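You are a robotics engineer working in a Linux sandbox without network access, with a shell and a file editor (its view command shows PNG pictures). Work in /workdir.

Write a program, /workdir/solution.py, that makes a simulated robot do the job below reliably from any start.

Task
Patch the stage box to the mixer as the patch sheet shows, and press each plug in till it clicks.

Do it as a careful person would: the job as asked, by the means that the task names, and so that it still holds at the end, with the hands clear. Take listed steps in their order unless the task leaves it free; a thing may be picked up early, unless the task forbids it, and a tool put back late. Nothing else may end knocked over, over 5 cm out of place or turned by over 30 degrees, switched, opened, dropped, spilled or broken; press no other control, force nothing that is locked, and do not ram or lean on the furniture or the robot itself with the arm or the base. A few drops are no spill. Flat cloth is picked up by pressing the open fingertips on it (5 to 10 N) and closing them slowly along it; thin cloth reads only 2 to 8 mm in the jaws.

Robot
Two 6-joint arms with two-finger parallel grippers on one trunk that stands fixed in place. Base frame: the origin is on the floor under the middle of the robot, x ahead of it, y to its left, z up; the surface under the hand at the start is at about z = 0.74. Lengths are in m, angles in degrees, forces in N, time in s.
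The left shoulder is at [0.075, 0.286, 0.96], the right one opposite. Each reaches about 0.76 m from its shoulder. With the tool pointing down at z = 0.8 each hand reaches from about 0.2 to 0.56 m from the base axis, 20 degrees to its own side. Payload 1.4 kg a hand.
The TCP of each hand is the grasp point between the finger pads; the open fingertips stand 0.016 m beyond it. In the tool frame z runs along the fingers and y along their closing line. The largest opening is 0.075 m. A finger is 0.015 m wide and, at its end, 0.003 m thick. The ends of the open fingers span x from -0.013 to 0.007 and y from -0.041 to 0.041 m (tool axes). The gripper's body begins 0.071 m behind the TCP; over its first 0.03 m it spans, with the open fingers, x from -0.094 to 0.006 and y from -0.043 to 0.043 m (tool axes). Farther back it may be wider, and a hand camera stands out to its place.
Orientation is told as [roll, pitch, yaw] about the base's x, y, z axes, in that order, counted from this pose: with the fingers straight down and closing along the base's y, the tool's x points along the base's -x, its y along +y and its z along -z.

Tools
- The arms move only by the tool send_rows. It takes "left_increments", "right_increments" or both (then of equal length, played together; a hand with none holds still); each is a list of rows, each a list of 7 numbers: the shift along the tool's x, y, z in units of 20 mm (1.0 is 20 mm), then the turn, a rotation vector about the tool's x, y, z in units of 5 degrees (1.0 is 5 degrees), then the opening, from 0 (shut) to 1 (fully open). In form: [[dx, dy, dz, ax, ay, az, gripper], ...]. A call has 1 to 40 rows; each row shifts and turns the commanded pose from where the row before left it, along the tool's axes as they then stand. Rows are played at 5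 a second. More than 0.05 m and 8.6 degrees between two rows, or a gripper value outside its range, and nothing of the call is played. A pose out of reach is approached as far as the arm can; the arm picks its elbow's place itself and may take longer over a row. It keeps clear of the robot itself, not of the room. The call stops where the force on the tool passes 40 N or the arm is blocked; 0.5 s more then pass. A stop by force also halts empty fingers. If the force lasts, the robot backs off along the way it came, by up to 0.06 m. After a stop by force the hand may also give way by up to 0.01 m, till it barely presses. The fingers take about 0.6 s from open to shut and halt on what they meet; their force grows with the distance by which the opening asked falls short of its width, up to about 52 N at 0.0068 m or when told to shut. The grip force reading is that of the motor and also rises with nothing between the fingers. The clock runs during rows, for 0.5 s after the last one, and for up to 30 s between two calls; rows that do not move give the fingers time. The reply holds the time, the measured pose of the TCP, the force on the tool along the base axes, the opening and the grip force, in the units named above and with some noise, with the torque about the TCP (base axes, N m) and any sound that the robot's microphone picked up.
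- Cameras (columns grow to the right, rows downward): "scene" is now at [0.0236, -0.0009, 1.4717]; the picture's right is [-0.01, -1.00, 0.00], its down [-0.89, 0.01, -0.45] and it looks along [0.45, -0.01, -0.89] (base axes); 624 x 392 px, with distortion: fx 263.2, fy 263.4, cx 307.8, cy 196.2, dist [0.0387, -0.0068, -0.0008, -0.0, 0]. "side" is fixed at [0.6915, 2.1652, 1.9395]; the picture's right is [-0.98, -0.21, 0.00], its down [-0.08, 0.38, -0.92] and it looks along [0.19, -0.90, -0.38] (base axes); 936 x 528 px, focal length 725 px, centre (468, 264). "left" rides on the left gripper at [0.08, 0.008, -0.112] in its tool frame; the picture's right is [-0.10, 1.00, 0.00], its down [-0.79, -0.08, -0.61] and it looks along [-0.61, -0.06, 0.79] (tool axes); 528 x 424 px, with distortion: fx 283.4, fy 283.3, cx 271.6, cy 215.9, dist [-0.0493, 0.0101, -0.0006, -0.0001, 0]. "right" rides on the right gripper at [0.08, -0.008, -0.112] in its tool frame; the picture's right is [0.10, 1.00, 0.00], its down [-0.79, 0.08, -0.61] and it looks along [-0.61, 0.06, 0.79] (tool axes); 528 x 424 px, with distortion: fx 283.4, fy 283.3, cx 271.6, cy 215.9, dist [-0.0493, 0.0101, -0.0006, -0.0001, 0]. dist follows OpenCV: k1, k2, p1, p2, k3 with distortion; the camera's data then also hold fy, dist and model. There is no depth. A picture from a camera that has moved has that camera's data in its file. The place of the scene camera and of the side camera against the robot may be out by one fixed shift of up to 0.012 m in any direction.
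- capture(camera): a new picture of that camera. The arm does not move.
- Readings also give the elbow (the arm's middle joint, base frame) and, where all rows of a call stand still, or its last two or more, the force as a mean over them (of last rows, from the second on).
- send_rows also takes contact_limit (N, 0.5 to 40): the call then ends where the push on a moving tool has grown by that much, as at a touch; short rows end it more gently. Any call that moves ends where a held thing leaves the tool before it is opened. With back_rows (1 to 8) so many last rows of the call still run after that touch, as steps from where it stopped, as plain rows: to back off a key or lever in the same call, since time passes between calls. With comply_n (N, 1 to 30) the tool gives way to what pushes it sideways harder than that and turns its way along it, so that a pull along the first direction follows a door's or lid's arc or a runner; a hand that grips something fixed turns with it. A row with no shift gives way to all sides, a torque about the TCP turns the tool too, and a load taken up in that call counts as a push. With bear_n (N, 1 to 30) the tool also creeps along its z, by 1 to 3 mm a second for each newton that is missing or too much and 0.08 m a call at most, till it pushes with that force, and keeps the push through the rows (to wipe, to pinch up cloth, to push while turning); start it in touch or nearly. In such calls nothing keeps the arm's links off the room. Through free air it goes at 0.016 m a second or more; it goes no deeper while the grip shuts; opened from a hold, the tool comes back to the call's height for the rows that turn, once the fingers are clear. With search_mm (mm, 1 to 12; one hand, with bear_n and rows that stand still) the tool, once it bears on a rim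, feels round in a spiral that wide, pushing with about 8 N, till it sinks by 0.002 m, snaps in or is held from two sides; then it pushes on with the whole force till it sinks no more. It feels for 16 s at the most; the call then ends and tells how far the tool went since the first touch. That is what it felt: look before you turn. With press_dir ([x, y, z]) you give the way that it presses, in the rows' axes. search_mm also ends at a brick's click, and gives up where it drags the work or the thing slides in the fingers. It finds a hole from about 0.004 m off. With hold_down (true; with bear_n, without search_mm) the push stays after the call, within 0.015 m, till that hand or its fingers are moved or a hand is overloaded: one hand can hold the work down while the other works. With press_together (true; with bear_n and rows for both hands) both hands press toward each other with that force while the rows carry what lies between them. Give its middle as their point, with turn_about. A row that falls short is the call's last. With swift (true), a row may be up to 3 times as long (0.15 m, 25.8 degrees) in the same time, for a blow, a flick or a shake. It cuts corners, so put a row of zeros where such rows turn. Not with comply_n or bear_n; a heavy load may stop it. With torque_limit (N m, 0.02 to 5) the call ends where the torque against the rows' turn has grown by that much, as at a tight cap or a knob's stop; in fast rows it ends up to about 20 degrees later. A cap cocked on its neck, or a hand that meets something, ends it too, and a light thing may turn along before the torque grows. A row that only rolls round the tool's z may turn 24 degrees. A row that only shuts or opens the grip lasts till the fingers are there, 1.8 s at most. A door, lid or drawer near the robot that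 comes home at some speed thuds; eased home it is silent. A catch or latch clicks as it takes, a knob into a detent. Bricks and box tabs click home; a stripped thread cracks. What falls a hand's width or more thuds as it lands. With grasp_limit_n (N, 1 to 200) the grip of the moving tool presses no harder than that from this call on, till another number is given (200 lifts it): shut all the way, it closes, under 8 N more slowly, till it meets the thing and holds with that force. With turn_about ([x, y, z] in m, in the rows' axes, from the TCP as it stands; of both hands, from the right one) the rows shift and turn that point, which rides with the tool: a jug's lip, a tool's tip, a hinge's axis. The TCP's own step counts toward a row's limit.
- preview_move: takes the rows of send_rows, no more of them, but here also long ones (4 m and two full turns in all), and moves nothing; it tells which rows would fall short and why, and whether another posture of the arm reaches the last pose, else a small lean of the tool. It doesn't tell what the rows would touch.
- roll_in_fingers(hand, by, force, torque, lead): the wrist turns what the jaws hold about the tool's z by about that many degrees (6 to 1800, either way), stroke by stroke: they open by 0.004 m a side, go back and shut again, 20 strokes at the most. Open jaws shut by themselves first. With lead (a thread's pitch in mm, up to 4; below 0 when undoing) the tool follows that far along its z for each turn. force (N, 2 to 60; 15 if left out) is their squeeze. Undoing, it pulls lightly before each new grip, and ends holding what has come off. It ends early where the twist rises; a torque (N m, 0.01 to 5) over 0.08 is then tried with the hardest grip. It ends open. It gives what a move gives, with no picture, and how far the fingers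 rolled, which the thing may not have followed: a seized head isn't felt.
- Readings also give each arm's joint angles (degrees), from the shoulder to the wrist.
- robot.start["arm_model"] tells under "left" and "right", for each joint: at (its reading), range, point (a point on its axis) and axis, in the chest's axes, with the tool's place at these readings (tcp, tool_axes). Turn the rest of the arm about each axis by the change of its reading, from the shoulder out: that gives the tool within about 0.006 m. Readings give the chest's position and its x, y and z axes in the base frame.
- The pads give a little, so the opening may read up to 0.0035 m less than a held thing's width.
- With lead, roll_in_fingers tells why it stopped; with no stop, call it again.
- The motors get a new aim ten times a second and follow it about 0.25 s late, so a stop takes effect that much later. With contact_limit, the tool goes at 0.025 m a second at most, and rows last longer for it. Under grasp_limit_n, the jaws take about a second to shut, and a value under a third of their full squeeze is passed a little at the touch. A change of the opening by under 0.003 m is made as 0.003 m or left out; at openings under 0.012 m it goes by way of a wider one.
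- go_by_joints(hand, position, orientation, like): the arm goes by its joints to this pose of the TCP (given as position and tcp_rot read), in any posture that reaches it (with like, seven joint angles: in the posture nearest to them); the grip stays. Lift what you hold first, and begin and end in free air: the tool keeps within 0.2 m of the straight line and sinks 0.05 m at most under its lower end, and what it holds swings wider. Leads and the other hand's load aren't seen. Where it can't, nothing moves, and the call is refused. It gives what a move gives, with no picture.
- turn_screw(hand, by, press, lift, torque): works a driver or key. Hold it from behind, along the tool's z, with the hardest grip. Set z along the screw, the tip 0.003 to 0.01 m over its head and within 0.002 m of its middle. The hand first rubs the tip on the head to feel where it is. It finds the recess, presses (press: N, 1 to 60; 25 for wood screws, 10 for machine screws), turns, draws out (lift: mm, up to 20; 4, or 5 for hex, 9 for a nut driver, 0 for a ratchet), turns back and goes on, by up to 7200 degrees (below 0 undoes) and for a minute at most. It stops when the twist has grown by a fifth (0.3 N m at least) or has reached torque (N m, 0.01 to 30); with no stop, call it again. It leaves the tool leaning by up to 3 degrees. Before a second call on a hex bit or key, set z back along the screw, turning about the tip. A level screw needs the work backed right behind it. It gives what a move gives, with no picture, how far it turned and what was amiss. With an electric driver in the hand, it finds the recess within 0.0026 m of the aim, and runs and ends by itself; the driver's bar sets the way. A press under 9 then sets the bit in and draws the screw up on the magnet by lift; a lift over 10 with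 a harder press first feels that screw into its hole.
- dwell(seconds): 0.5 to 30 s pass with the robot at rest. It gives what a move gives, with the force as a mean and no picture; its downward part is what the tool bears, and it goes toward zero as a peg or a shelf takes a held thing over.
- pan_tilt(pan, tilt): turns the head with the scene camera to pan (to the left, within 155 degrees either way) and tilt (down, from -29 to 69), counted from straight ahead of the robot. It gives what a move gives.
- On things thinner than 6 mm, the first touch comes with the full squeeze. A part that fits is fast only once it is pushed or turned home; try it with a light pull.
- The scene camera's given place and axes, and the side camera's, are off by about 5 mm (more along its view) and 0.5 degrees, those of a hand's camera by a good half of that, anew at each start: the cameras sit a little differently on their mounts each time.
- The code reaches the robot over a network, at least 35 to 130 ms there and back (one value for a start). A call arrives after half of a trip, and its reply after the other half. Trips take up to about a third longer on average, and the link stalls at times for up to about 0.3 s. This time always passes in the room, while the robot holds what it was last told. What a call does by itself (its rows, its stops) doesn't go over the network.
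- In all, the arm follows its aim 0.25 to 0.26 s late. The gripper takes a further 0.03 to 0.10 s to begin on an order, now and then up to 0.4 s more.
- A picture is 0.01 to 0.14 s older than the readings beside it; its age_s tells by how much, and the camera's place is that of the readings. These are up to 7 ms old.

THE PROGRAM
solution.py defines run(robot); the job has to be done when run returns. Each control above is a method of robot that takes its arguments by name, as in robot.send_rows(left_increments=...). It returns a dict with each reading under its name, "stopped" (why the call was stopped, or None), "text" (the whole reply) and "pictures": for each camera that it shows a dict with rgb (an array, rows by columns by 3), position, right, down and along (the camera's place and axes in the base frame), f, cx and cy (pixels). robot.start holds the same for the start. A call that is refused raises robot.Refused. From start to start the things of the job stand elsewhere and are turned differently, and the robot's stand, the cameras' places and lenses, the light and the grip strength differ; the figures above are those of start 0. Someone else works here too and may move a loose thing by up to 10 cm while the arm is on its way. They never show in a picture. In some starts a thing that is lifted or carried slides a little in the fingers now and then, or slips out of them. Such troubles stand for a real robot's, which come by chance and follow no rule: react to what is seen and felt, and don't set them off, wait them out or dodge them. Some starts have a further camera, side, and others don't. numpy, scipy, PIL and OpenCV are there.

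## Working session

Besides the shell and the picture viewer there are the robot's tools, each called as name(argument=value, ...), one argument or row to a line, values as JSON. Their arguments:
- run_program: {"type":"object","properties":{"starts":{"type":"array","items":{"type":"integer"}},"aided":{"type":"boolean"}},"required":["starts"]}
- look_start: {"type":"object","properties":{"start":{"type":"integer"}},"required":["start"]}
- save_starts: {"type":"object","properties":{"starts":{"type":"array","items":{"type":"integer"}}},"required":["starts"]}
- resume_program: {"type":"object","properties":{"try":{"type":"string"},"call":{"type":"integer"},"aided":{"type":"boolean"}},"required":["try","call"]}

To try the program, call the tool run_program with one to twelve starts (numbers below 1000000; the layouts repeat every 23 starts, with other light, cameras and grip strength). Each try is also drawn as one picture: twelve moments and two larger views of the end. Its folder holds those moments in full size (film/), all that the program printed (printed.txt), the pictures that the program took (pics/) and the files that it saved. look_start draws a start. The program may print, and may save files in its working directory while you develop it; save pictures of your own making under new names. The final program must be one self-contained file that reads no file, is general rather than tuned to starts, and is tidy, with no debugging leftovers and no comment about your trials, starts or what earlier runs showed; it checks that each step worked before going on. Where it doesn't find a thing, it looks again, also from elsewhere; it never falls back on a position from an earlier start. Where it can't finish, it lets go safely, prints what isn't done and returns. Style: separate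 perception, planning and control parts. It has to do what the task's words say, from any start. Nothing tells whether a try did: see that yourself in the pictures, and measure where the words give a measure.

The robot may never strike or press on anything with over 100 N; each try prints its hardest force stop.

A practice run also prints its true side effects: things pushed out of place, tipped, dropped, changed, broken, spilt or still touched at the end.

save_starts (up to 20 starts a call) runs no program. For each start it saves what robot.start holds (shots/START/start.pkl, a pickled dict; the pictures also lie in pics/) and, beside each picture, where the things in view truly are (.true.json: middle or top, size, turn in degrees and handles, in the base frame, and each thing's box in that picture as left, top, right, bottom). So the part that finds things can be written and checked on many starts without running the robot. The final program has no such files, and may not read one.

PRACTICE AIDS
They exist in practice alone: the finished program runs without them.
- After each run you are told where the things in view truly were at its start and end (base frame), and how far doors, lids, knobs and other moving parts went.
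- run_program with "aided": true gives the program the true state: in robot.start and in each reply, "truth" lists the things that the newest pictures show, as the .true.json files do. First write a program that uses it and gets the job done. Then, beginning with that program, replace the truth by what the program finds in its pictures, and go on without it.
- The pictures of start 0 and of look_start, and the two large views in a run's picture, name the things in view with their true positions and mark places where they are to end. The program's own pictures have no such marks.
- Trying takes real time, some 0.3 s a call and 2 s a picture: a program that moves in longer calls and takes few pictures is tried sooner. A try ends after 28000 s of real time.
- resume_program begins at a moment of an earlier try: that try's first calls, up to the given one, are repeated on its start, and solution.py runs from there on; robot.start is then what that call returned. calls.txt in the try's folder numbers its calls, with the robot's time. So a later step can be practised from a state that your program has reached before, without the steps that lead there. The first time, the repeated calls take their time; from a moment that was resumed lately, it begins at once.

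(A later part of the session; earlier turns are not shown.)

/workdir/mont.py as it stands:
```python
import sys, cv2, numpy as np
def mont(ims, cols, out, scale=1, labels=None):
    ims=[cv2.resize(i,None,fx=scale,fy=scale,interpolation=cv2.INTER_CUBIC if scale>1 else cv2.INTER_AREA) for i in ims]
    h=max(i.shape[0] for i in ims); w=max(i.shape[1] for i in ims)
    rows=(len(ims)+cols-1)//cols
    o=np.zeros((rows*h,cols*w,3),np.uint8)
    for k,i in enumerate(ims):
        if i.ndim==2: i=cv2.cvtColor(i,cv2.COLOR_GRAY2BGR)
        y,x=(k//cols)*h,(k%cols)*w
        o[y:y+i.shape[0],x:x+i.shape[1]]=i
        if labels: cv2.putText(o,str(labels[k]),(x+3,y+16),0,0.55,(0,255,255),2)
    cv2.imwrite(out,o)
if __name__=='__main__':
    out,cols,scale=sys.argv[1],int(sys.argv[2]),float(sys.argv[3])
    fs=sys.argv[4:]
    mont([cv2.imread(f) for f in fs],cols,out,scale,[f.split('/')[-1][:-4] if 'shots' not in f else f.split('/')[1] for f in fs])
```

```bash
cd /workdir; python3 -V; python3 -c "
import pkgutil
print(sorted(m.name for m in pkgutil.iter_modules() if 'site-packages' in str(m.module_finder) or 'dist-packages' in str(m.module_finder)))"
cat > kin.py <<'E'
import numpy as np, pickle
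from scipy.spatial.transform import Rotation as Rot
from scipy.optimize import least_squares
R0=np.diag([-1.,1,-1])
def rpy(a): return Rot.from_euler('xyz',a,degrees=True).as_matrix()@R0
class Kin:
    def __init__(s,m,chest=np.array([0,0,0.96])):
        s.i=[0,1,3,4,5,6]
        s.at=np.array(m['at'])[s.i]; s.rng=np.array(m['range'])[s.i]
        s.pt=np.array(m['point'])[s.i]+chest; s.ax=np.array(m['axis'])[s.i]; s.ax/=np.linalg.norm(s.ax,axis=1)[:,None]
        s.tcp=np.array(m['tcp'])+chest; s.R=Rot.from_matrix(np.array(m['tool_axes']).T).as_matrix()
    def fk(s,q,full=False):
        R=np.eye(3);t=np.zeros(3);P=[];A=[]
        for k in range(6):
            P.append(R@s.pt[k]+t);A.append(R@s.ax[k])
            Rk=Rot.from_rotvec(s.ax[k]*np.radians(q[k]-s.at[k])).as_matrix()
            t=t+R@(s.pt[k]-Rk@s.pt[k]);R=R@Rk
        if full: return R@s.tcp+t,R@s.R,np.array(P),np.array(A)
        return R@s.tcp+t,R@s.R
    def ik(s,p,R,q0=None):
        q=np.array(s.at if q0 is None else q0,float)
        for it in range(60):
            pp,RR,P,A=s.fk(q,True)
            e=np.r_[p-pp,0.2*Rot.from_matrix(R@RR.T).as_rotvec()]
            if np.linalg.norm(e)<1e-5: break
            J=np.vstack([np.cross(A,pp-P).T,0.2*A.T])
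            dq=np.degrees(np.linalg.solve(J.T@J+1e-4*np.eye(6),J.T@e))
            dq*=min(1,20/np.abs(dq).max())
            q=np.clip(q+dq,s.rng[:,0],s.rng[:,1])
        return q,np.linalg.norm(e)
d=pickle.load(open('shots/0/start.pkl','rb'))
K={h:Kin(d['arm_model'][h]) for h in('left','right')}
E
cat > t1.py <<'E'
from kin import *
np.set_printoptions(precision=3,suppress=True)
k=K['left']
print(k.fk([0,0,90,0,90,0],True))
print(K['right'].fk([0,0,90,0,90,0],True))
# max tilt toward robot (pitch>0?) at table
print(rpy([0,30,0])[:,2])
for y in (0.5,0.4,0.3,0.2,0.1,0.0):
    o=''
    for x in (0.2,0.25,0.3,0.35,0.4,0.45,0.5):
        best=None
        for a in range(-20,90,5):
            q,e=k.ik(np.array([x,y,0.752]),rpy([0,a,0]))
            if e<1e-3: best=a
        o+=' %4s'%best
    print(y,o)
print('insertion pitch range')
for y in (0.2,0.1,0.0,-0.1,-0.15,-0.2,-0.25):
    o=''
    for x in (0.33,0.38,0.43,0.48,0.53,0.58):
        ok=[a for a in range(-90,30,5) if k.ik(np.array([x,y,0.84]),rpy([0,a,0]))[1]<1e-3]
        o+=' %10s'%(str((min(ok),max(ok))) if ok else None)
    print(y,o)
E
python3 t1.py
```

```text
Python 3.13.15
['OpenGL', 'PIL', 'absl', 'etils', 'fsspec', 'glfw', 'importlib_resources', 'mujoco', 'numpy', 'scipy', 'typing_extensions', 'zipp']
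(array([0.565, 0.3  , 1.24 ]), array([[ 0., -0.,  1.],
       [-0.,  1.,  0.],
       [-1., -0.,  0.]]), array([[0.06 , 0.3  , 0.919],
       [0.08 , 0.3  , 0.96 ],
       [0.08 , 0.3  , 1.224],
       [0.325, 0.3  , 1.284],
       [0.399, 0.3  , 1.324],
       [0.434, 0.3  , 1.284]]), array([[ 0.,  0., -1.],
       [-0.,  1.,  0.],
       [-0.,  1., -0.],
       [-0.,  1., -0.],
       [-0., -0.,  1.],
       [-1., -0., -0.]]))
(array([ 0.565, -0.3  ,  1.24 ]), array([[ 0.,  0.,  1.],
       [ 0.,  1., -0.],
       [-1.,  0.,  0.]]), array([[ 0.06 , -0.3  ,  0.919],
       [ 0.08 , -0.3  ,  0.96 ],
       [ 0.08 , -0.3  ,  1.224],
       [ 0.325, -0.3  ,  1.284],
       [ 0.399, -0.3  ,  1.324],
       [ 0.434, -0.3  ,  1.284]]), array([[ 0.,  0.,  1.],
       [-0.,  1.,  0.],
       [-0.,  1.,  0.],
       [-0.,  1.,  0.],
       [-0., -0., -1.],
       [ 1., -0.,  0.]]))
[-0.5    0.    -0.866]
0.5    65   55   45   35   25   15    0
0.4    70   60   50   40   30   20   10
0.3    75   65   50   40   30   20   10
0.2    70   60   50   40   30   20   10
0.1    65   55   45   35   25   15    0
0.0    55   45   35   25   10    0  -10
insertion pitch range
0.2   (-65, 25)  (-75, 25)  (-75, 15)  (-80, 10)  (-85, -5) (-90, -15)
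0.1   (-80, 25)  (-80, 20)  (-80, 10)   (-85, 0) (-85, -10) (-90, -20)
0.0   (-85, 20)  (-85, 10)   (-85, 0) (-90, -10) (-90, -20) (-90, -35)
-0.1    (-90, 5) (-90, -10) (-90, -20) (-90, -30) (-90, -40) (-90, -55)
-0.15  (-90, -15) (-90, -25) (-90, -35) (-90, -45) (-90, -55) (-90, -65)
-0.2  (-90, -35) (-90, -45) (-90, -55) (-90, -60) (-90, -70)       None
-0.25  (-90, -65) (-90, -70) (-90, -75) (-90, -85)       None       None
```

```bash
mkdir -p /workdir/dev; cd /workdir; cat > dev/base0.py <<'E'
import numpy as np, cv2, pickle, time
from scipy.spatial.transform import Rotation as Rot
np.set_printoptions(precision=4,suppress=True,linewidth=200)
R0=np.diag([-1.,1,-1])
def rpy(a): return Rot.from_euler('xyz',a,degrees=True).as_matrix()@R0
def torpy(R): return Rot.from_matrix(R@R0).as_euler('xyz',degrees=True)
LOG=[]
class Arm:
    def __init__(s,robot,h):
        s.r=robot;s.h=h;s.last=robot.start
        s.p=np.array(robot.start[h+'_position']);s.R=rpy(robot.start[h+'_tcp_rot']);s.g=1.0
    def meas(s):
        return np.array(s.last[s.h+'_position']),rpy(s.last[s.h+'_tcp_rot'])
    def rows(s,p,R,g=None,step=0.03,ang=7,hold=0):
        g=s.g if g is None else g
        rv=Rot.from_matrix(s.R.T@R).as_rotvec()
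        n=max(1,int(np.ceil(max(np.linalg.norm(p-s.p)/step,np.degrees(np.linalg.norm(rv))/ang))))
        rows=[];Rc=s.R;dp=(np.array(p)-s.p)/n
        for i in range(n):
            rows.append(list(Rc.T@dp/0.02)+list(np.degrees(rv)/n/5)+[g])
            Rc=Rc@Rot.from_rotvec(rv/n).as_matrix()
        rows+=[[0,0,0,0,0,0,g]]*hold
        s.p=np.array(p,float);s.R=R;s.g=g
        return [[float(x) for x in r] for r in rows]
    def go(s,p,R=None,g=None,step=0.03,ang=7,hold=0,tag='',**kw):
        R=s.R if R is None else R
        rows=s.rows(np.array(p,float),R,g,step,ang,hold)
        for i in range(0,len(rows),40):
            s.last=s.r.send_rows(**{s.h+'_increments':rows[i:i+40]},**kw)
            if s.last['stopped']: break
        mp,mR=s.meas();L=s.last;h=s.h
        print(tag,h,'t%.1f'%L['clock'],'cmd',s.p,torpy(s.R).round(1),'err mm',((mp-s.p)*1000).round(1),'deg',np.degrees(Rot.from_matrix(mR@s.R.T).as_rotvec()).round(1),'F',L[h+'_contact_force'],'w',L[h+'_gripper_width'],L[h+'_grip_force'],'stop',L['stopped'],list(L.get('pictures',{})),{k:v for k,v in L.items() if 'sound' in k})
        return s.last
def cap(robot,c,tag=''):
    r=robot.capture(camera=c); LOG.append((tag,c,r)); return r
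def dump():
    pickle.dump(LOG,open('log.pkl','wb'))
def truth(r):
    return {t['name']:t for t in r.get('truth',[])}
E
cat dev/base0.py > solution.py; cat >> solution.py <<'E'
def run(robot):
    L=Arm(robot,'left');R=Arm(robot,'right')
    print(type(robot.start['truth']), [m for m in dir(robot) if not m.startswith('_')])
    r=L.go([0.3,0.3,0.98],rpy([0,0,0]));print(r['text']);print(list(r))
    R.go([0.3,-0.35,0.98],rpy([0,0,0]))
    r=cap(robot,'scene');print(r['text']);print(list(r))
    R.go([0.42,-0.13,0.90],rpy([0,10,0]));cap(robot,'right')
    R.go([0.42,-0.13,0.90],hold=2);R.go([0.42,-0.13,0.90],hold=2)
    R.go([0.42,-0.13,0.84],rpy([0,0,0]));cap(robot,'right')
    R.go([0.48,-0.13,0.84],rpy([0,0,0]));cap(robot,'right')
    R.go([0.52,-0.13,0.84],rpy([0,-20,0]));cap(robot,'right')
    R.go([0.42,-0.13,0.86],rpy([0,-40,0]));cap(robot,'right')
    for i in range(6): R.go(R.p+[0.001,0,0])
    for i in range(6): R.go(R.p+[-0.001,0,0])
    for i in range(4): R.go(R.p+[0,0.001,0])
    for i in range(4): R.go(R.p+[0,-0.001,0])
    R.go([0.38,-0.13,0.95],rpy([0,0,0]))
    L.go([0.38,0.05,0.95],rpy([0,-50,-80]));cap(robot,'left')
    R.go([0.38,-0.13,0.95],rpy([0,0,0]),g=0.25);cap(robot,'left');cap(robot,'right');cap(robot,'scene');cap(robot,'side')
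    dump()
E
```

```text
(no output)
```

run_program(
  starts=[0],
  aided=true,
)

```text
start 0: the program ran to its end; ended at 36 s after 43 calls; force stops 0; side effects: none; picture: runs/003_start0/film.png
truly, at the start (base frame, m): red lead middle [0.552, -0.407, 0.744]; red female plug middle [0.408, -0.423, 0.75], turned 101.0 degrees; red male plug middle [0.421, -0.471, 0.75], turned -52.0 degrees; blue lead middle [0.509, 0.07, 0.744]; blue female plug middle [0.367, 0.098, 0.75], turned -86.0 degrees; blue male plug middle [0.365, 0.048, 0.75], turned 72.0 degrees; yellow lead middle [0.391, 0.282, 0.745]; yellow female plug middle [0.259, 0.342, 0.75], turned -106.0 degrees; yellow male plug middle [0.246, 0.293, 0.75], turned -107.0 degrees; green lead middle [0.391, -0.358, 0.744]; green female plug middle [0.254, -0.309, 0.75], turned -94.0 degrees; green male plug middle [0.244, -0.358, 0.75], turned -83.0 degrees; orange lead middle [0.431, 0.263, 0.748]; orange female plug middle [0.288, 0.232, 0.75], turned 8.0 degrees; orange male plug middle [0.311, 0.185, 0.75], turned -71.0 degrees; six channel mixer middle [0.329, -0.131, 0.77], turned -87.0 degrees
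truly, at the end (base frame, m): red lead middle [0.552, -0.407, 0.744]; red female plug middle [0.408, -0.423, 0.75], turned 101.0 degrees; red male plug middle [0.421, -0.471, 0.75], turned -52.0 degrees; blue lead middle [0.509, 0.07, 0.744]; blue female plug middle [0.367, 0.098, 0.75], turned -86.0 degrees; blue male plug middle [0.365, 0.048, 0.75], turned 72.0 degrees; yellow lead middle [0.391, 0.282, 0.745]; yellow female plug middle [0.259, 0.342, 0.75], turned -106.0 degrees; yellow male plug middle [0.246, 0.293, 0.75], turned -107.0 degrees; green lead middle [0.391, -0.358, 0.744]; green female plug middle [0.254, -0.309, 0.75], turned -94.0 degrees; green male plug middle [0.244, -0.358, 0.75], turned -83.0 degrees; orange lead middle [0.431, 0.263, 0.748]; orange female plug middle [0.288, 0.232, 0.75], turned 8.0 degrees; orange male plug middle [0.311, 0.185, 0.75], turned -71.0 degrees; six channel mixer middle [0.329, -0.131, 0.77], turned -87.0 degrees
[] {}
 right t19.1 cmd [ 0.425 -0.13   0.86 ] [  0. -40.   0.] err mm [0.4 0.6 0.6] deg [ 0.2 -0.2 -0.1] F [-1.3, -0.6, 0.0] w 0.075 0.0 stop None [] {}
 right t19.9 cmd [ 0.424 -0.13   0.86 ] [  0. -40.   0.] err mm [1.3 0.8 0.7] deg [ 0.2 -0.2 -0.1] F [0.9, 0.7, -0.7] w 0.075 0.1 stop None [] {}
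 right t20.6 cmd [ 0.423 -0.13   0.86 ] [  0. -40.   0.] err mm [1.8 1.3 0.8] deg [ 0.2 -0.2 -0.1] F [1.9, 1.7, -0.2] w 0.075 0.0 stop None [] {}
 right t21.4 cmd [ 0.422 -0.13   0.86 ] [  0. -40.   0.] err mm [ 0.4  0.2 -1.4] deg [ 0.   0.2 -0.1] F [1.1, 1.2, -0.3] w 0.075 0.1 stop None [] {}
 right t22.1 cmd [ 0.421 -0.13   0.86 ] [  0. -40.   0.] err mm [ 0.8  0.3 -2. ] deg [0.  0.2 0. ] F [1.6, 0.6, 0.7] w 0.075 0.0 stop None [] {}
 right t22.9 cmd [ 0.42 -0.13  0.86] [  0. -40.   0.] err mm [ 0.1 -0.5 -3.6] deg [-0.2  0.4 -0. ] F [2.9, 1.0, -0.7] w 0.075 0.1 stop None [] {}
 right t23.7 cmd [ 0.42  -0.129  0.86 ] [  0. -40.   0.] err mm [-0.1 -1.  -3.8] deg [-0.2  0.4 -0. ] F [-0.5, -0.4, 0.1] w 0.075 0.0 stop None [] {}
 right t24.4 cmd [ 0.42  -0.128  0.86 ] [  0. -40.   0.] err mm [-0.5 -1.  -3.4] deg [-0.1  0.4  0. ] F [0.3, 0.3, -0.7] w 0.075 0.1 stop None [] {}
 right t25.2 cmd [ 0.42  -0.127  0.86 ] [  0. -40.   0.] err mm [-0.3 -1.  -3.4] deg [-0.1  0.4  0. ] F [0.1, -1.1, -1.0] w 0.075 0.1 stop None [] {}
 right t26.0 cmd [ 0.42  -0.126  0.86 ] [  0. -40.   0.] err mm [-0.5 -1.6 -3.1] deg [-0.   0.3  0.1] F [-1.1, -0.4, -1.0] w 0.075 0.1 stop None [] {}
 right t26.8 cmd [ 0.42  -0.127  0.86 ] [  0. -40.   0.] err mm [-0.5 -0.7 -3.1] deg [-0.   0.3  0.1] F [-0.7, -0.5, 0.0] w 0.075 0.0 stop None [] {}
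 right t27.6 cmd [ 0.42  -0.128  0.86 ] [  0. -40.   0.] err mm [-0.6 -0.1 -3.1] deg [-0.   0.4  0.1] F [0.1, -0.5, -1.0] w 0.075 0.0 stop None [] {}
 right t28.3 cmd [ 0.42  -0.129  0.86 ] [  0. -40.   0.] err mm [ 0.   0.4 -2.2] deg [ 0.1  0.3 -0. ] F [0.6, 0.9, -0.2] w 0.075 0.1 stop None [] {}
 right t29.2 cmd [ 0.42 -0.13  0.86] [  0. -40.   0.] err mm [ 0.3  0.2 -1.8] deg [ 0.   0.2 -0.1] F [1.7, 1.4, 0.0] w 0.075 0.1 stop None [] {}
 right t31.0 cmd [ 0.38 -0.13  0.95] [0. 0. 0.] err mm [0.  0.5 1.6] deg [ 0.1 -0.2  0.1] F [-1.7, 0.8, -1.5] w 0.075 0.2 stop None [] {}
 left t34.3 cmd [0.38 0.05 0.95] [ -0. -50. -80.] err mm [-2.2  1.5 -0.6] deg [ 0.2 -0.1  0.3] F [-5.2, 2.4, -2.2] w 0.075 0.0 stop None [] {}
 right t35.5 cmd [ 0.38 -0.13  0.95] [0. 0. 0.] err mm [0.9 0.9 1.6] deg [ 0.  -0.3  0.2] F [-1.9, -1.2, -0.2] w 0.0186 0.1 stop None [] {}
```

```bash
cd /workdir; ls runs/003_start0 runs/003_start0/pics; head -c 6000 runs/003_start0/printed.txt; head -5 runs/003_start0/calls.txt | cut -c1-300; python3 mont.py v/a.png 2 2 $(ls runs/003_start0/pics/*right.png | sed -n 2,5p)
```

```text
runs/003_start0:
calls.txt
film
film.png
log.pkl
pics
printed.txt
solution.py

runs/003_start0/pics:
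000_left.json
000_left.png
000_right.json
000_right.png
000_scene.json
000_scene.png
000_side.json
000_side.png
003_scene.json
003_scene.png
005_right.json
005_right.png
010_right.json
010_right.png
012_right.json
012_right.png
014_right.json
014_right.png
016_right.json
016_right.png
043_left.json
043_left.png
045_left.json
045_left.png
046_right.json
046_right.png
047_scene.json
047_scene.png
048_side.json
048_side.png
<class 'list'> ['Refused', 'start']
 left t2.2 cmd [0.3  0.3  0.98] [0. 0. 0.] err mm [-1.6 -0.8  0.8] deg [ 0.2 -0.2 -0.1] F [0.0, -2.7, -1.8] w 0.075 0.1 stop None [] {}
clock: 2.2
left_position: [0.2984, 0.2992, 0.9808]
left_tcp_rot: [0.2, -0.2, -0.1]
left_contact_force: [0.0, -2.7, -1.8]
left_ft_torque: [-0.04, -0.05, 0.05]
left_gripper_width: 0.075
left_grip_force: 0.1
left_joint angles: [0.3, 2.0, 0.0, 102.3, 75.5, 90.2, 0.1]
left_elbow: [0.0891, 0.3, 1.2242]
right_position: [0.2948, -0.1585, 0.9778]
right_tcp_rot: [0.6, -0.3, -0.2]
right_contact_force: [0.0, -1.3, -1.5]
right_ft_torque: [-0.01, 0.01, 0.01]
right_gripper_width: 0.075
right_grip_force: 0.1
right_joint angles: [26.7, 8.4, 0.0, 96.1, 75.1, 89.6, 26.9]
right_elbow: [0.1121, -0.2742, 1.2211]
left joints allow a turn about the tool's z of: [120.0, -120.0]
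chest position: [0.0001, 0.0, 0.9601]
chest axes: [[1.0, 0.0, 0.0], [0.0, 1.0, 0.0], [0.0, 0.0, 1.0]]
head pan, tilt: [-0.7, 63.5]
['stopped', 'text', 'clock', 'left_position', 'left_tcp_rot', 'left_contact_force', 'left_ft_torque', 'left_gripper_width', 'left_grip_force', 'left_joint angles', 'left_elbow', 'right_position', 'right_tcp_rot', 'right_contact_force', 'right_ft_torque', 'right_gripper_width', 'right_grip_force', 'right_joint angles', 'right_elbow', "left joints allow a turn about the tool's z of", 'chest position', 'chest axes', 'head pan, tilt', 'truth', 'pictures']
 right t4.2 cmd [ 0.3  -0.35  0.98] [0. 0. 0.] err mm [-1.1  2.7 -1.2] deg [-0.1  0.  -0.2] F [-3.1, 1.7, -2.4] w 0.075 0.1 stop None [] {}
taken
['stopped', 'text', 'taken', 'truth', 'pictures']
 right t6.5 cmd [ 0.42 -0.13  0.9 ] [ 0. 10.  0.] err mm [ 1.9 -1.1  1.2] deg [ 0.2 -0.6 -0.1] F [-10.4, -4.1, -1.2] w 0.075 0.1 stop None [] {}
 right t7.8 cmd [ 0.42 -0.13  0.9 ] [ 0. 10.  0.] err mm [ 2.1 -1.3  1.4] deg [ 0.2 -0.7 -0.1] F [-3.5, -1.7, -0.6] w 0.075 0.1 stop None [] {}
 right t8.9 cmd [ 0.42 -0.13  0.9 ] [ 0. 10.  0.] err mm [ 2.1 -1.3  1.4] deg [ 0.2 -0.7 -0.1] F [-3.2, -1.4, -1.0] w 0.075 0.0 stop None [] {}
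 right t10.1 cmd [ 0.42 -0.13  0.84] [0. 0. 0.] err mm [-1.7 -0.5 -2.2] deg [0.1 0.4 0.1] F [9.5, 3.1, -0.1] w 0.075 0.0 stop None [] {}
 right t11.1 cmd [ 0.48 -0.13  0.84] [0. 0. 0.] err mm [-3.3  1.6 -0.4] deg [ 0.5 -0.3  0. ] F [-11.8, -5.1, -2.1] w 0.075 0.1 stop None [] {}
 right t12.3 cmd [ 0.52 -0.13  0.84] [  0. -20.   0.] err mm [-1.6 -0.4 -2.5] deg [ 0.3  0.6 -0.4] F [-1.4, -0.3, -0.6] w 0.075 0.1 stop None [] {}
 right t13.8 cmd [ 0.42 -0.13  0.86] [  0. -40.   0.] err mm [-1.2 -0.3 -3.2] deg [-0.1  0.5  0.1] F [-0.6, -2.5, 0.3] w 0.075 0.1 stop None [] {}
 right t14.6 cmd [ 0.421 -0.13   0.86 ] [  0. -40.   0.] err mm [-2.  -0.8 -3. ] deg [-0.2  0.4 -0. ] F [-0.9, -0.8, -0.9] w 0.075 0.0 stop None [] {}
 right t15.4 cmd [ 0.422 -0.13   0.86 ] [  0. -40.   0.] err mm [-0.5 -1.5 -1.7] deg [ 0.   0.2 -0.2] F [-2.4, -0.3, 1.4] w 0.075 0.1 stop None [] {}
 right t16.1 cmd [ 0.423 -0.13   0.86 ] [  0. -40.   0.] err mm [-0.6  0.1 -0.5] deg [ 0.1 -0.  -0.1] F [-1.8, -1.9, 0.2] w 0.075 0.0 stop None [] {}
 right t16.9 cmd [ 0.424 -0.13   0.86 ] [  0. -40.   0.] err mm [-1.6  0.1 -0.4] deg [ 0.2 -0.  -0.1] F [-1.3, -1.3, 0.2] w 0.075 0.0 stop None [] {}
 right t17.6 cmd [ 0.425 -0.13   0.86 ] [  0. -40.   0.] err mm [-0.8  0.  -0.5] deg [ 0.2 -0.  -0.2] F [-2.6, -0.5, 0.7] w 0.075 0.0 stop None [] {}
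 right t18.4 cmd [ 0.426 -0.13   0.86 ] [  0. -40.   0.] err mm [-0.6  0.6  0.5] deg [ 0.2 -0.2 -0.1] F [-2.0, 0.3, -0.1] w 0.075 0.0 stop None [] {}
 right t19.1 cmd [ 0.425 -0.13   0.86 ] [  0. -40.   0.] err mm [0.4 0.6 0.6] deg [ 0.2 -0.2 -0.1] F [-1.3, -0.6, 0.0] w 0.075 0.0 stop None [] {}
 right t19.9 cmd [ 0.424 -0.13   0.86 ] [  0. -40.   0.] err mm [1.3 0.8 0.7] deg [ 0.2 -0.2 -0.1] F [0.9, 0.7, -0.7] w 0.075 0.1 stop None [] {}
 right t20.6 cmd [ 0.423 -0.13   0.86 ] [  0. -40.   0.] err mm [1.8 1.3 0.8] deg [ 0.2 -0.2 -0.1] F [1.9, 1.7, -0.2] w 0.075 0.0 stop None [] {}
 right t21.4 cmd [ 0.422 -0.13   0.86 ] [  0. -40.   0.] err mm [ 0.4  0.2 -1.4] deg [ 0.   0.2 -0.1] F [1.1, 1.2, -0.3] w 0.075 0.1 stop None [] {}
 right t22.1 cmd [ 0.421 -0.13   0.86 ] [  0. -40.   0.] err mm [ 0.8  0.3 -2. ] deg [0.  0.2 0. ] F [1.6, 0.6, 0.7] w 0.075 0.0 stop None [] {}
 right t22.9 cmd [ 0.42 -0.13  0.86] [  0. -40.   0.] err mm [ 0.1 -0.5 -3.6] deg [-0.2  0.4 -0. ] F [2.9, 1.0, -0.7] w 0.075 0.1 stop None [] {}
 right t23.7 cmd [ 0.42  -0.129  0.86 ] [  0. -40.   0.] err mm [-0.1 -1.  -3.8] deg [-0.2  0.4 -0. ] F [-0.5, -0.4, 0.1] w 0.075 0.0 stop None [] {}
 right t24.4 cmd [ 0.42  -0.128  0.86 ] [  0. -40.   0.] err mm [-0.5 -1.  -3.4] deg [-0.1  0.4  0. ] F [0.3, 0.3, -0.7] w 0.075 0.1 stop None [] {}
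 right t25.2 cmd [ 0.42  -0.127  0.86 ] [  0. -40.   0.] err mm [-0.3 -1.  -3.4] deg [-0.1  0.4  0. ] F [0.1, -1.1, -1.0] w 0.075 0.1 stop None [] {}
 right t26.0 cmd [ 0.42  -0.126  0.86 ] [  0. -40.   0.] err mm [-0.5 -1.6 -3.1] deg [-0.   0.3  0.1] F [-1.1, -0.4, -1.0] w 0.075 0.1 stop None [] {}
 right t26.8 cmd [ 0.42  -0.127  0.86 ] [  0. -40.   0.] err mm [-0.5 -0.7 -3.1] deg [-0.   0.3  0.1] F [-0.7, -0.5, 0.0] w 0.075 0.0 stop None [] {}
 right t27.6 cmd [ 0.42  -0.128  0.86 ] [  0. -40.   0.] err mm [-0.6 -0.1 -3.1] deg [-0.   0.4  0.1] F [0.1, -0.5, -1.0] w 0.075 0.0 stop None [] {}
 right t28.3 cmd [ 0.42  -0.129  0.86 ] [  0. -40.   0.] err mm [ 0.   0.4 -2.2] deg [ 0.1  0.3 -0. ] F [0.6, 0.9, -0.2] w 0.075 0.1 stop None [] {}
 right t29.2 cmd [ 0.42 -0.13  0.86] [  0. -40.   0.] err mm [ 0.3  0.2 -1.8] deg [ 0.   0.2 -0.1] F [1.7, 1.4, 0.0] w 0.075 0.1 stop None [] {}
 right t31.0 cmd [ 0.38 -0.13  0.95] [0. 0. 0.] err mm [0.  0.5 1.6] deg [ 0.1 -0.2  0.1] F [-1.7, 0.8, -1.5] w 0.075 0.2 stop None [] {}
 left t34.3 cmd [0.38 0.05 0.95] [ -0. -50. -80.] err mm [-2.2  1.5 -0.6] deg [ 0.2 -0.1  0.3] F [-5.2, 2.4, -2.2] w 0.075 0.0 stop None [] {}
 right t35.5 cmd [ 0.38 -0.13  0.95] [0. 0. 0.] err mm [0.9 0.9 1.6] deg [ 0.  -0.3  0.2] F [-1.9, -1.2, -0.2] w 0.0186 1 2.2 s send_rows
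2 4.2 s send_rows
3 4.2 s capture
4 6.5 s send_rows
5 6.6 s capture
```

View /workdir/v/a.png

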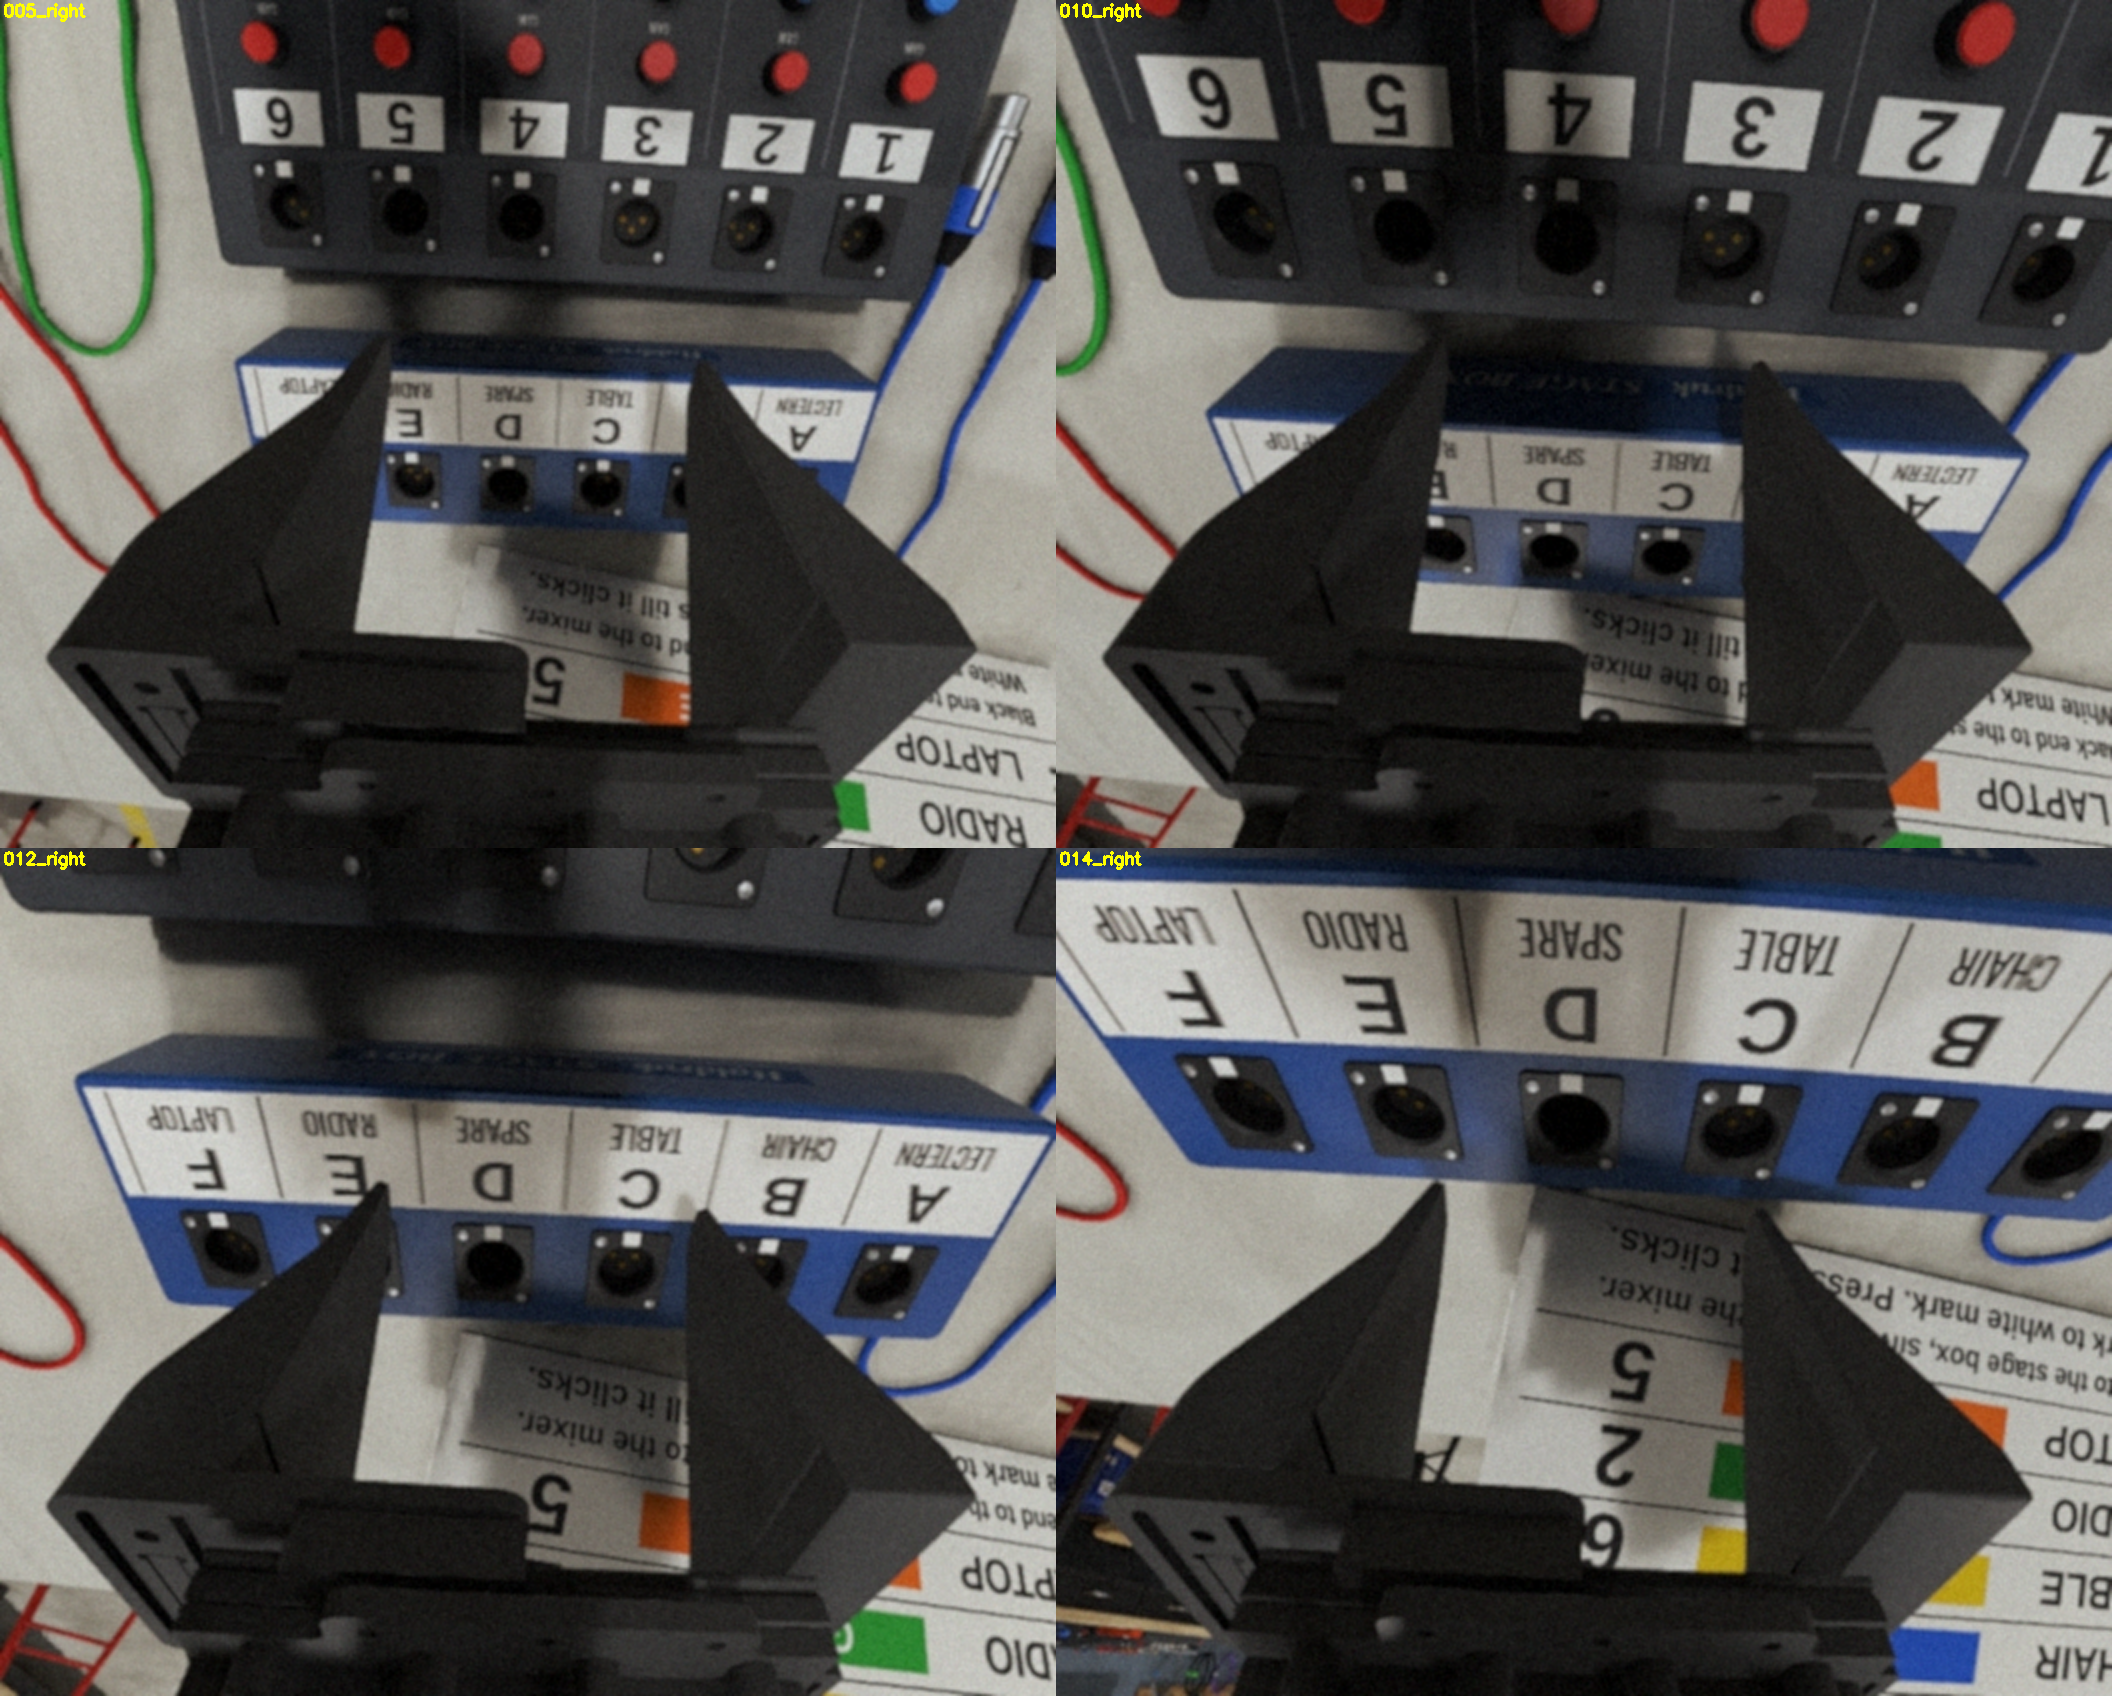

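```bash
cd /workdir; P=runs/003_start0/pics; python3 - <<'E'
import cv2
from mont import mont
P='runs/003_start0/pics/'
a=cv2.imread(P+'048_side.png')[170:430,600:930]; a=cv2.resize(a,None,fx=1.6,fy=1.6,interpolation=cv2.INTER_CUBIC)
mont([cv2.imread(P+'045_left.png')[::-1,::-1].copy(),cv2.imread(P+'046_right.png'),cv2.imread(P+'047_scene.png')[:,50:578],a],2,'v/a.png',1.7)
E
```

```text
(no output)
```

View /workdir/v/a.png

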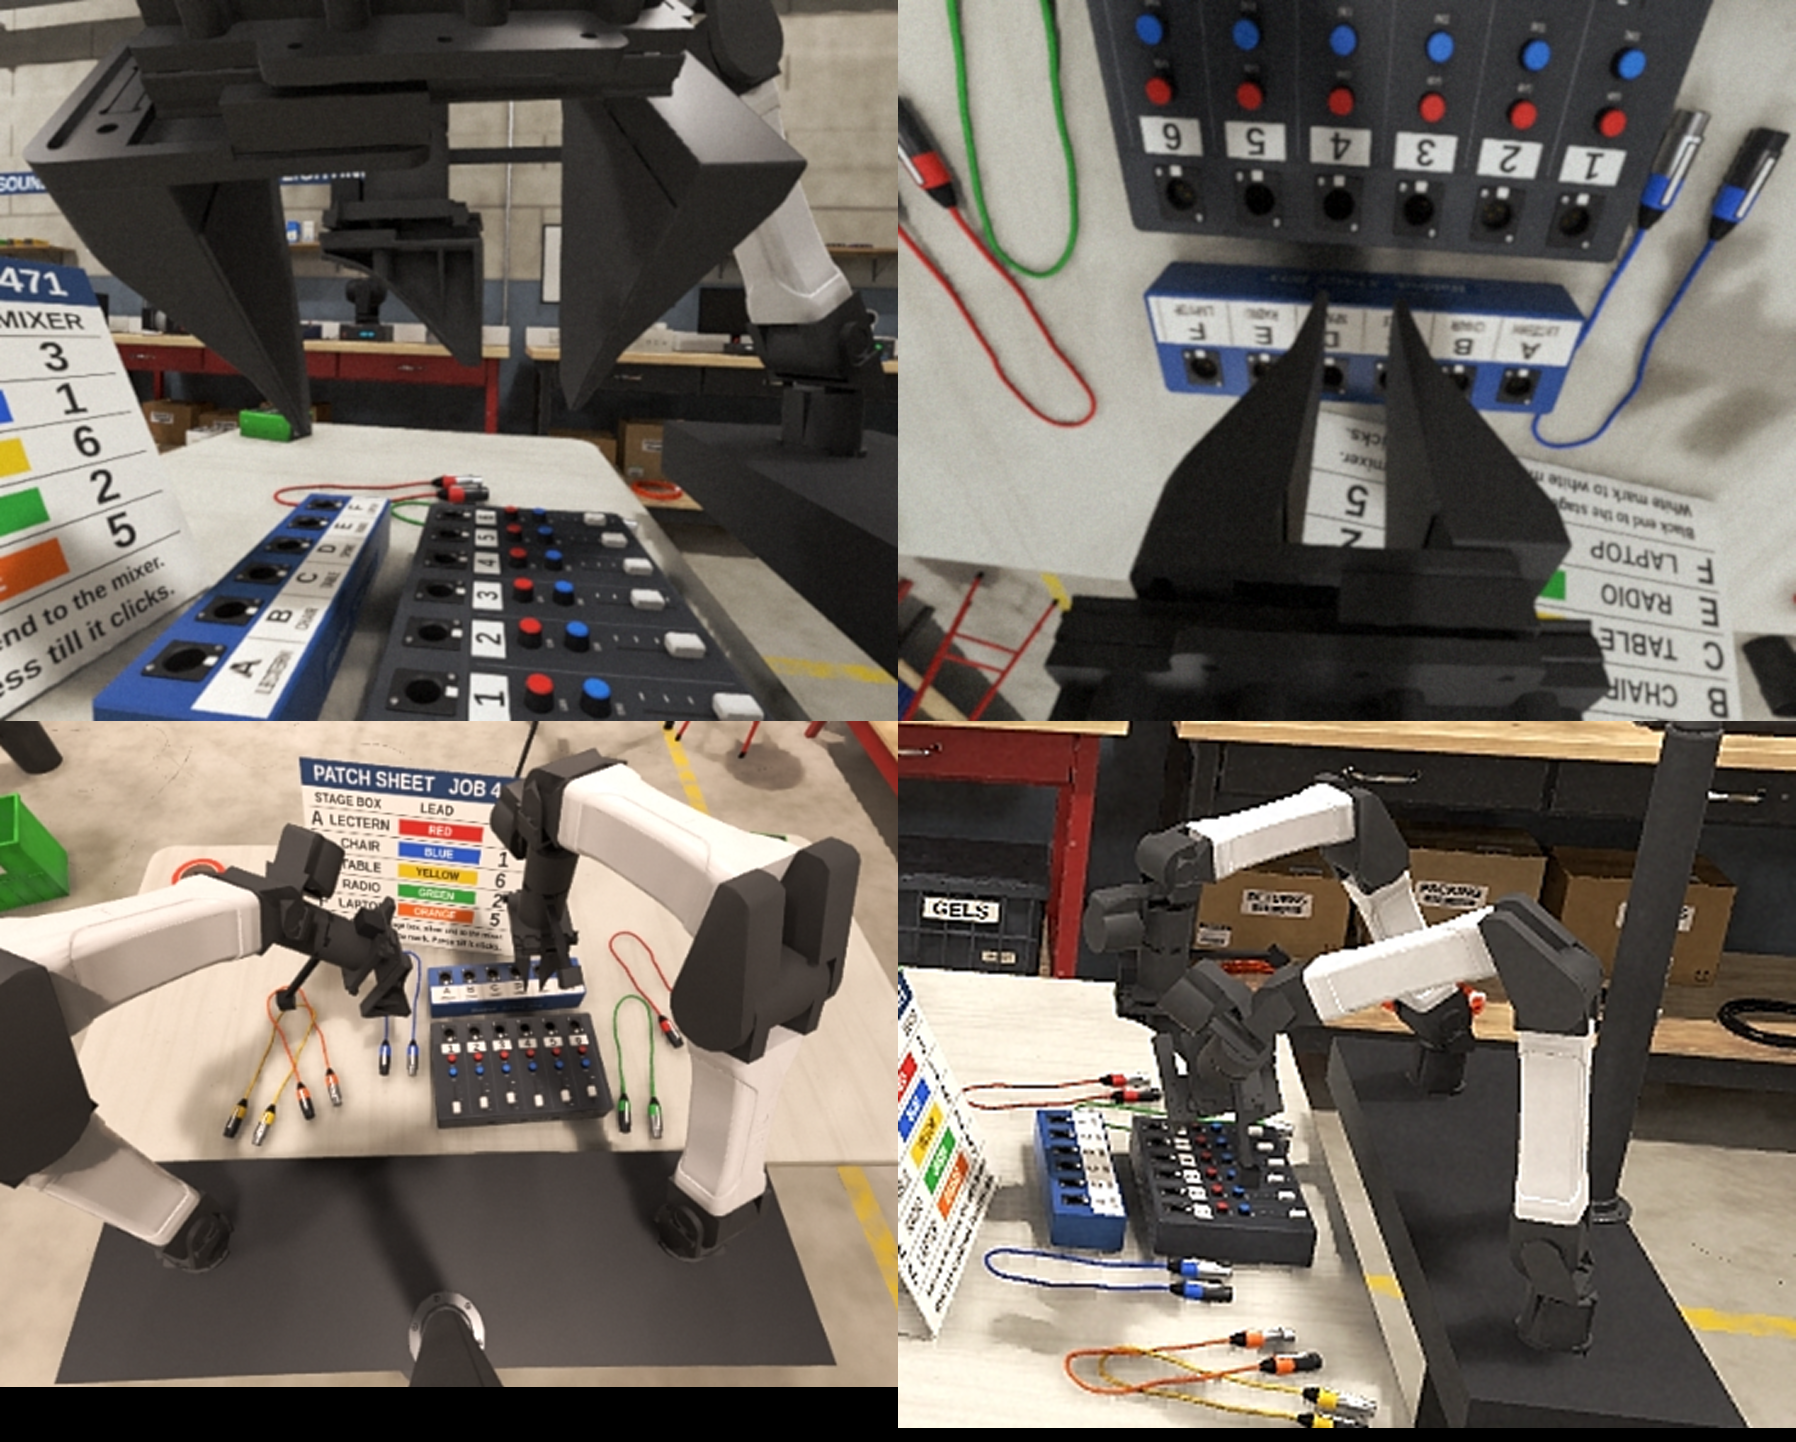

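```bash
cd /workdir; cat dev/base0.py > solution.py; cat >> solution.py <<'E'
def show(r,n):
    t=truth(r).get(n); print('   truth',t and {k:v for k,v in t.items() if k!='box'})
def run(robot):
    L=Arm(robot,'left');R=Arm(robot,'right')
    R.go([0.32,-0.12,0.95],rpy([0,-30,80]))
    P=np.array([0.367,0.098,0.75]); a=25
    G=rpy([0,a,2])
    p=P+[0.008,0,0.004]
    L.go(p-G[:,2]*0.08,G,g=0.55);cap(robot,'left')
    L.go(p-G[:,2]*0.03,G,g=0.55);cap(robot,'left')
    L.go(p,G,g=0.55,step=0.005,contact_limit=10);cap(robot,'left')
    L.go(L.p,g=0.0,hold=4);r=cap(robot,'left');show(r,'blue female plug');cap(robot,'right')
    L.go(L.p+[0,0,0.12]);r=cap(robot,'left');show(r,'blue female plug');cap(robot,'right')
    L.go([0.40,0.08,0.92],rpy([0,-25,0]));r=cap(robot,'left');show(r,'blue female plug');cap(robot,'right')
    L.go([0.42,0.08,0.92],rpy([0,-65,0]));r=cap(robot,'left');show(r,'blue female plug');cap(robot,'right');cap(robot,'scene');cap(robot,'side')
    L.go([0.42,0.08,0.92],rpy([0,-25,0]))
    L.go(L.p,g=0,hold=6,grasp_limit_n=3);r=cap(robot,'left');show(r,'blue female plug');cap(robot,'right')
    L.go(L.p,g=0,hold=6,grasp_limit_n=1);r=cap(robot,'left');show(r,'blue female plug');cap(robot,'right')
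    dump()
E
```

```text
(no output)
```

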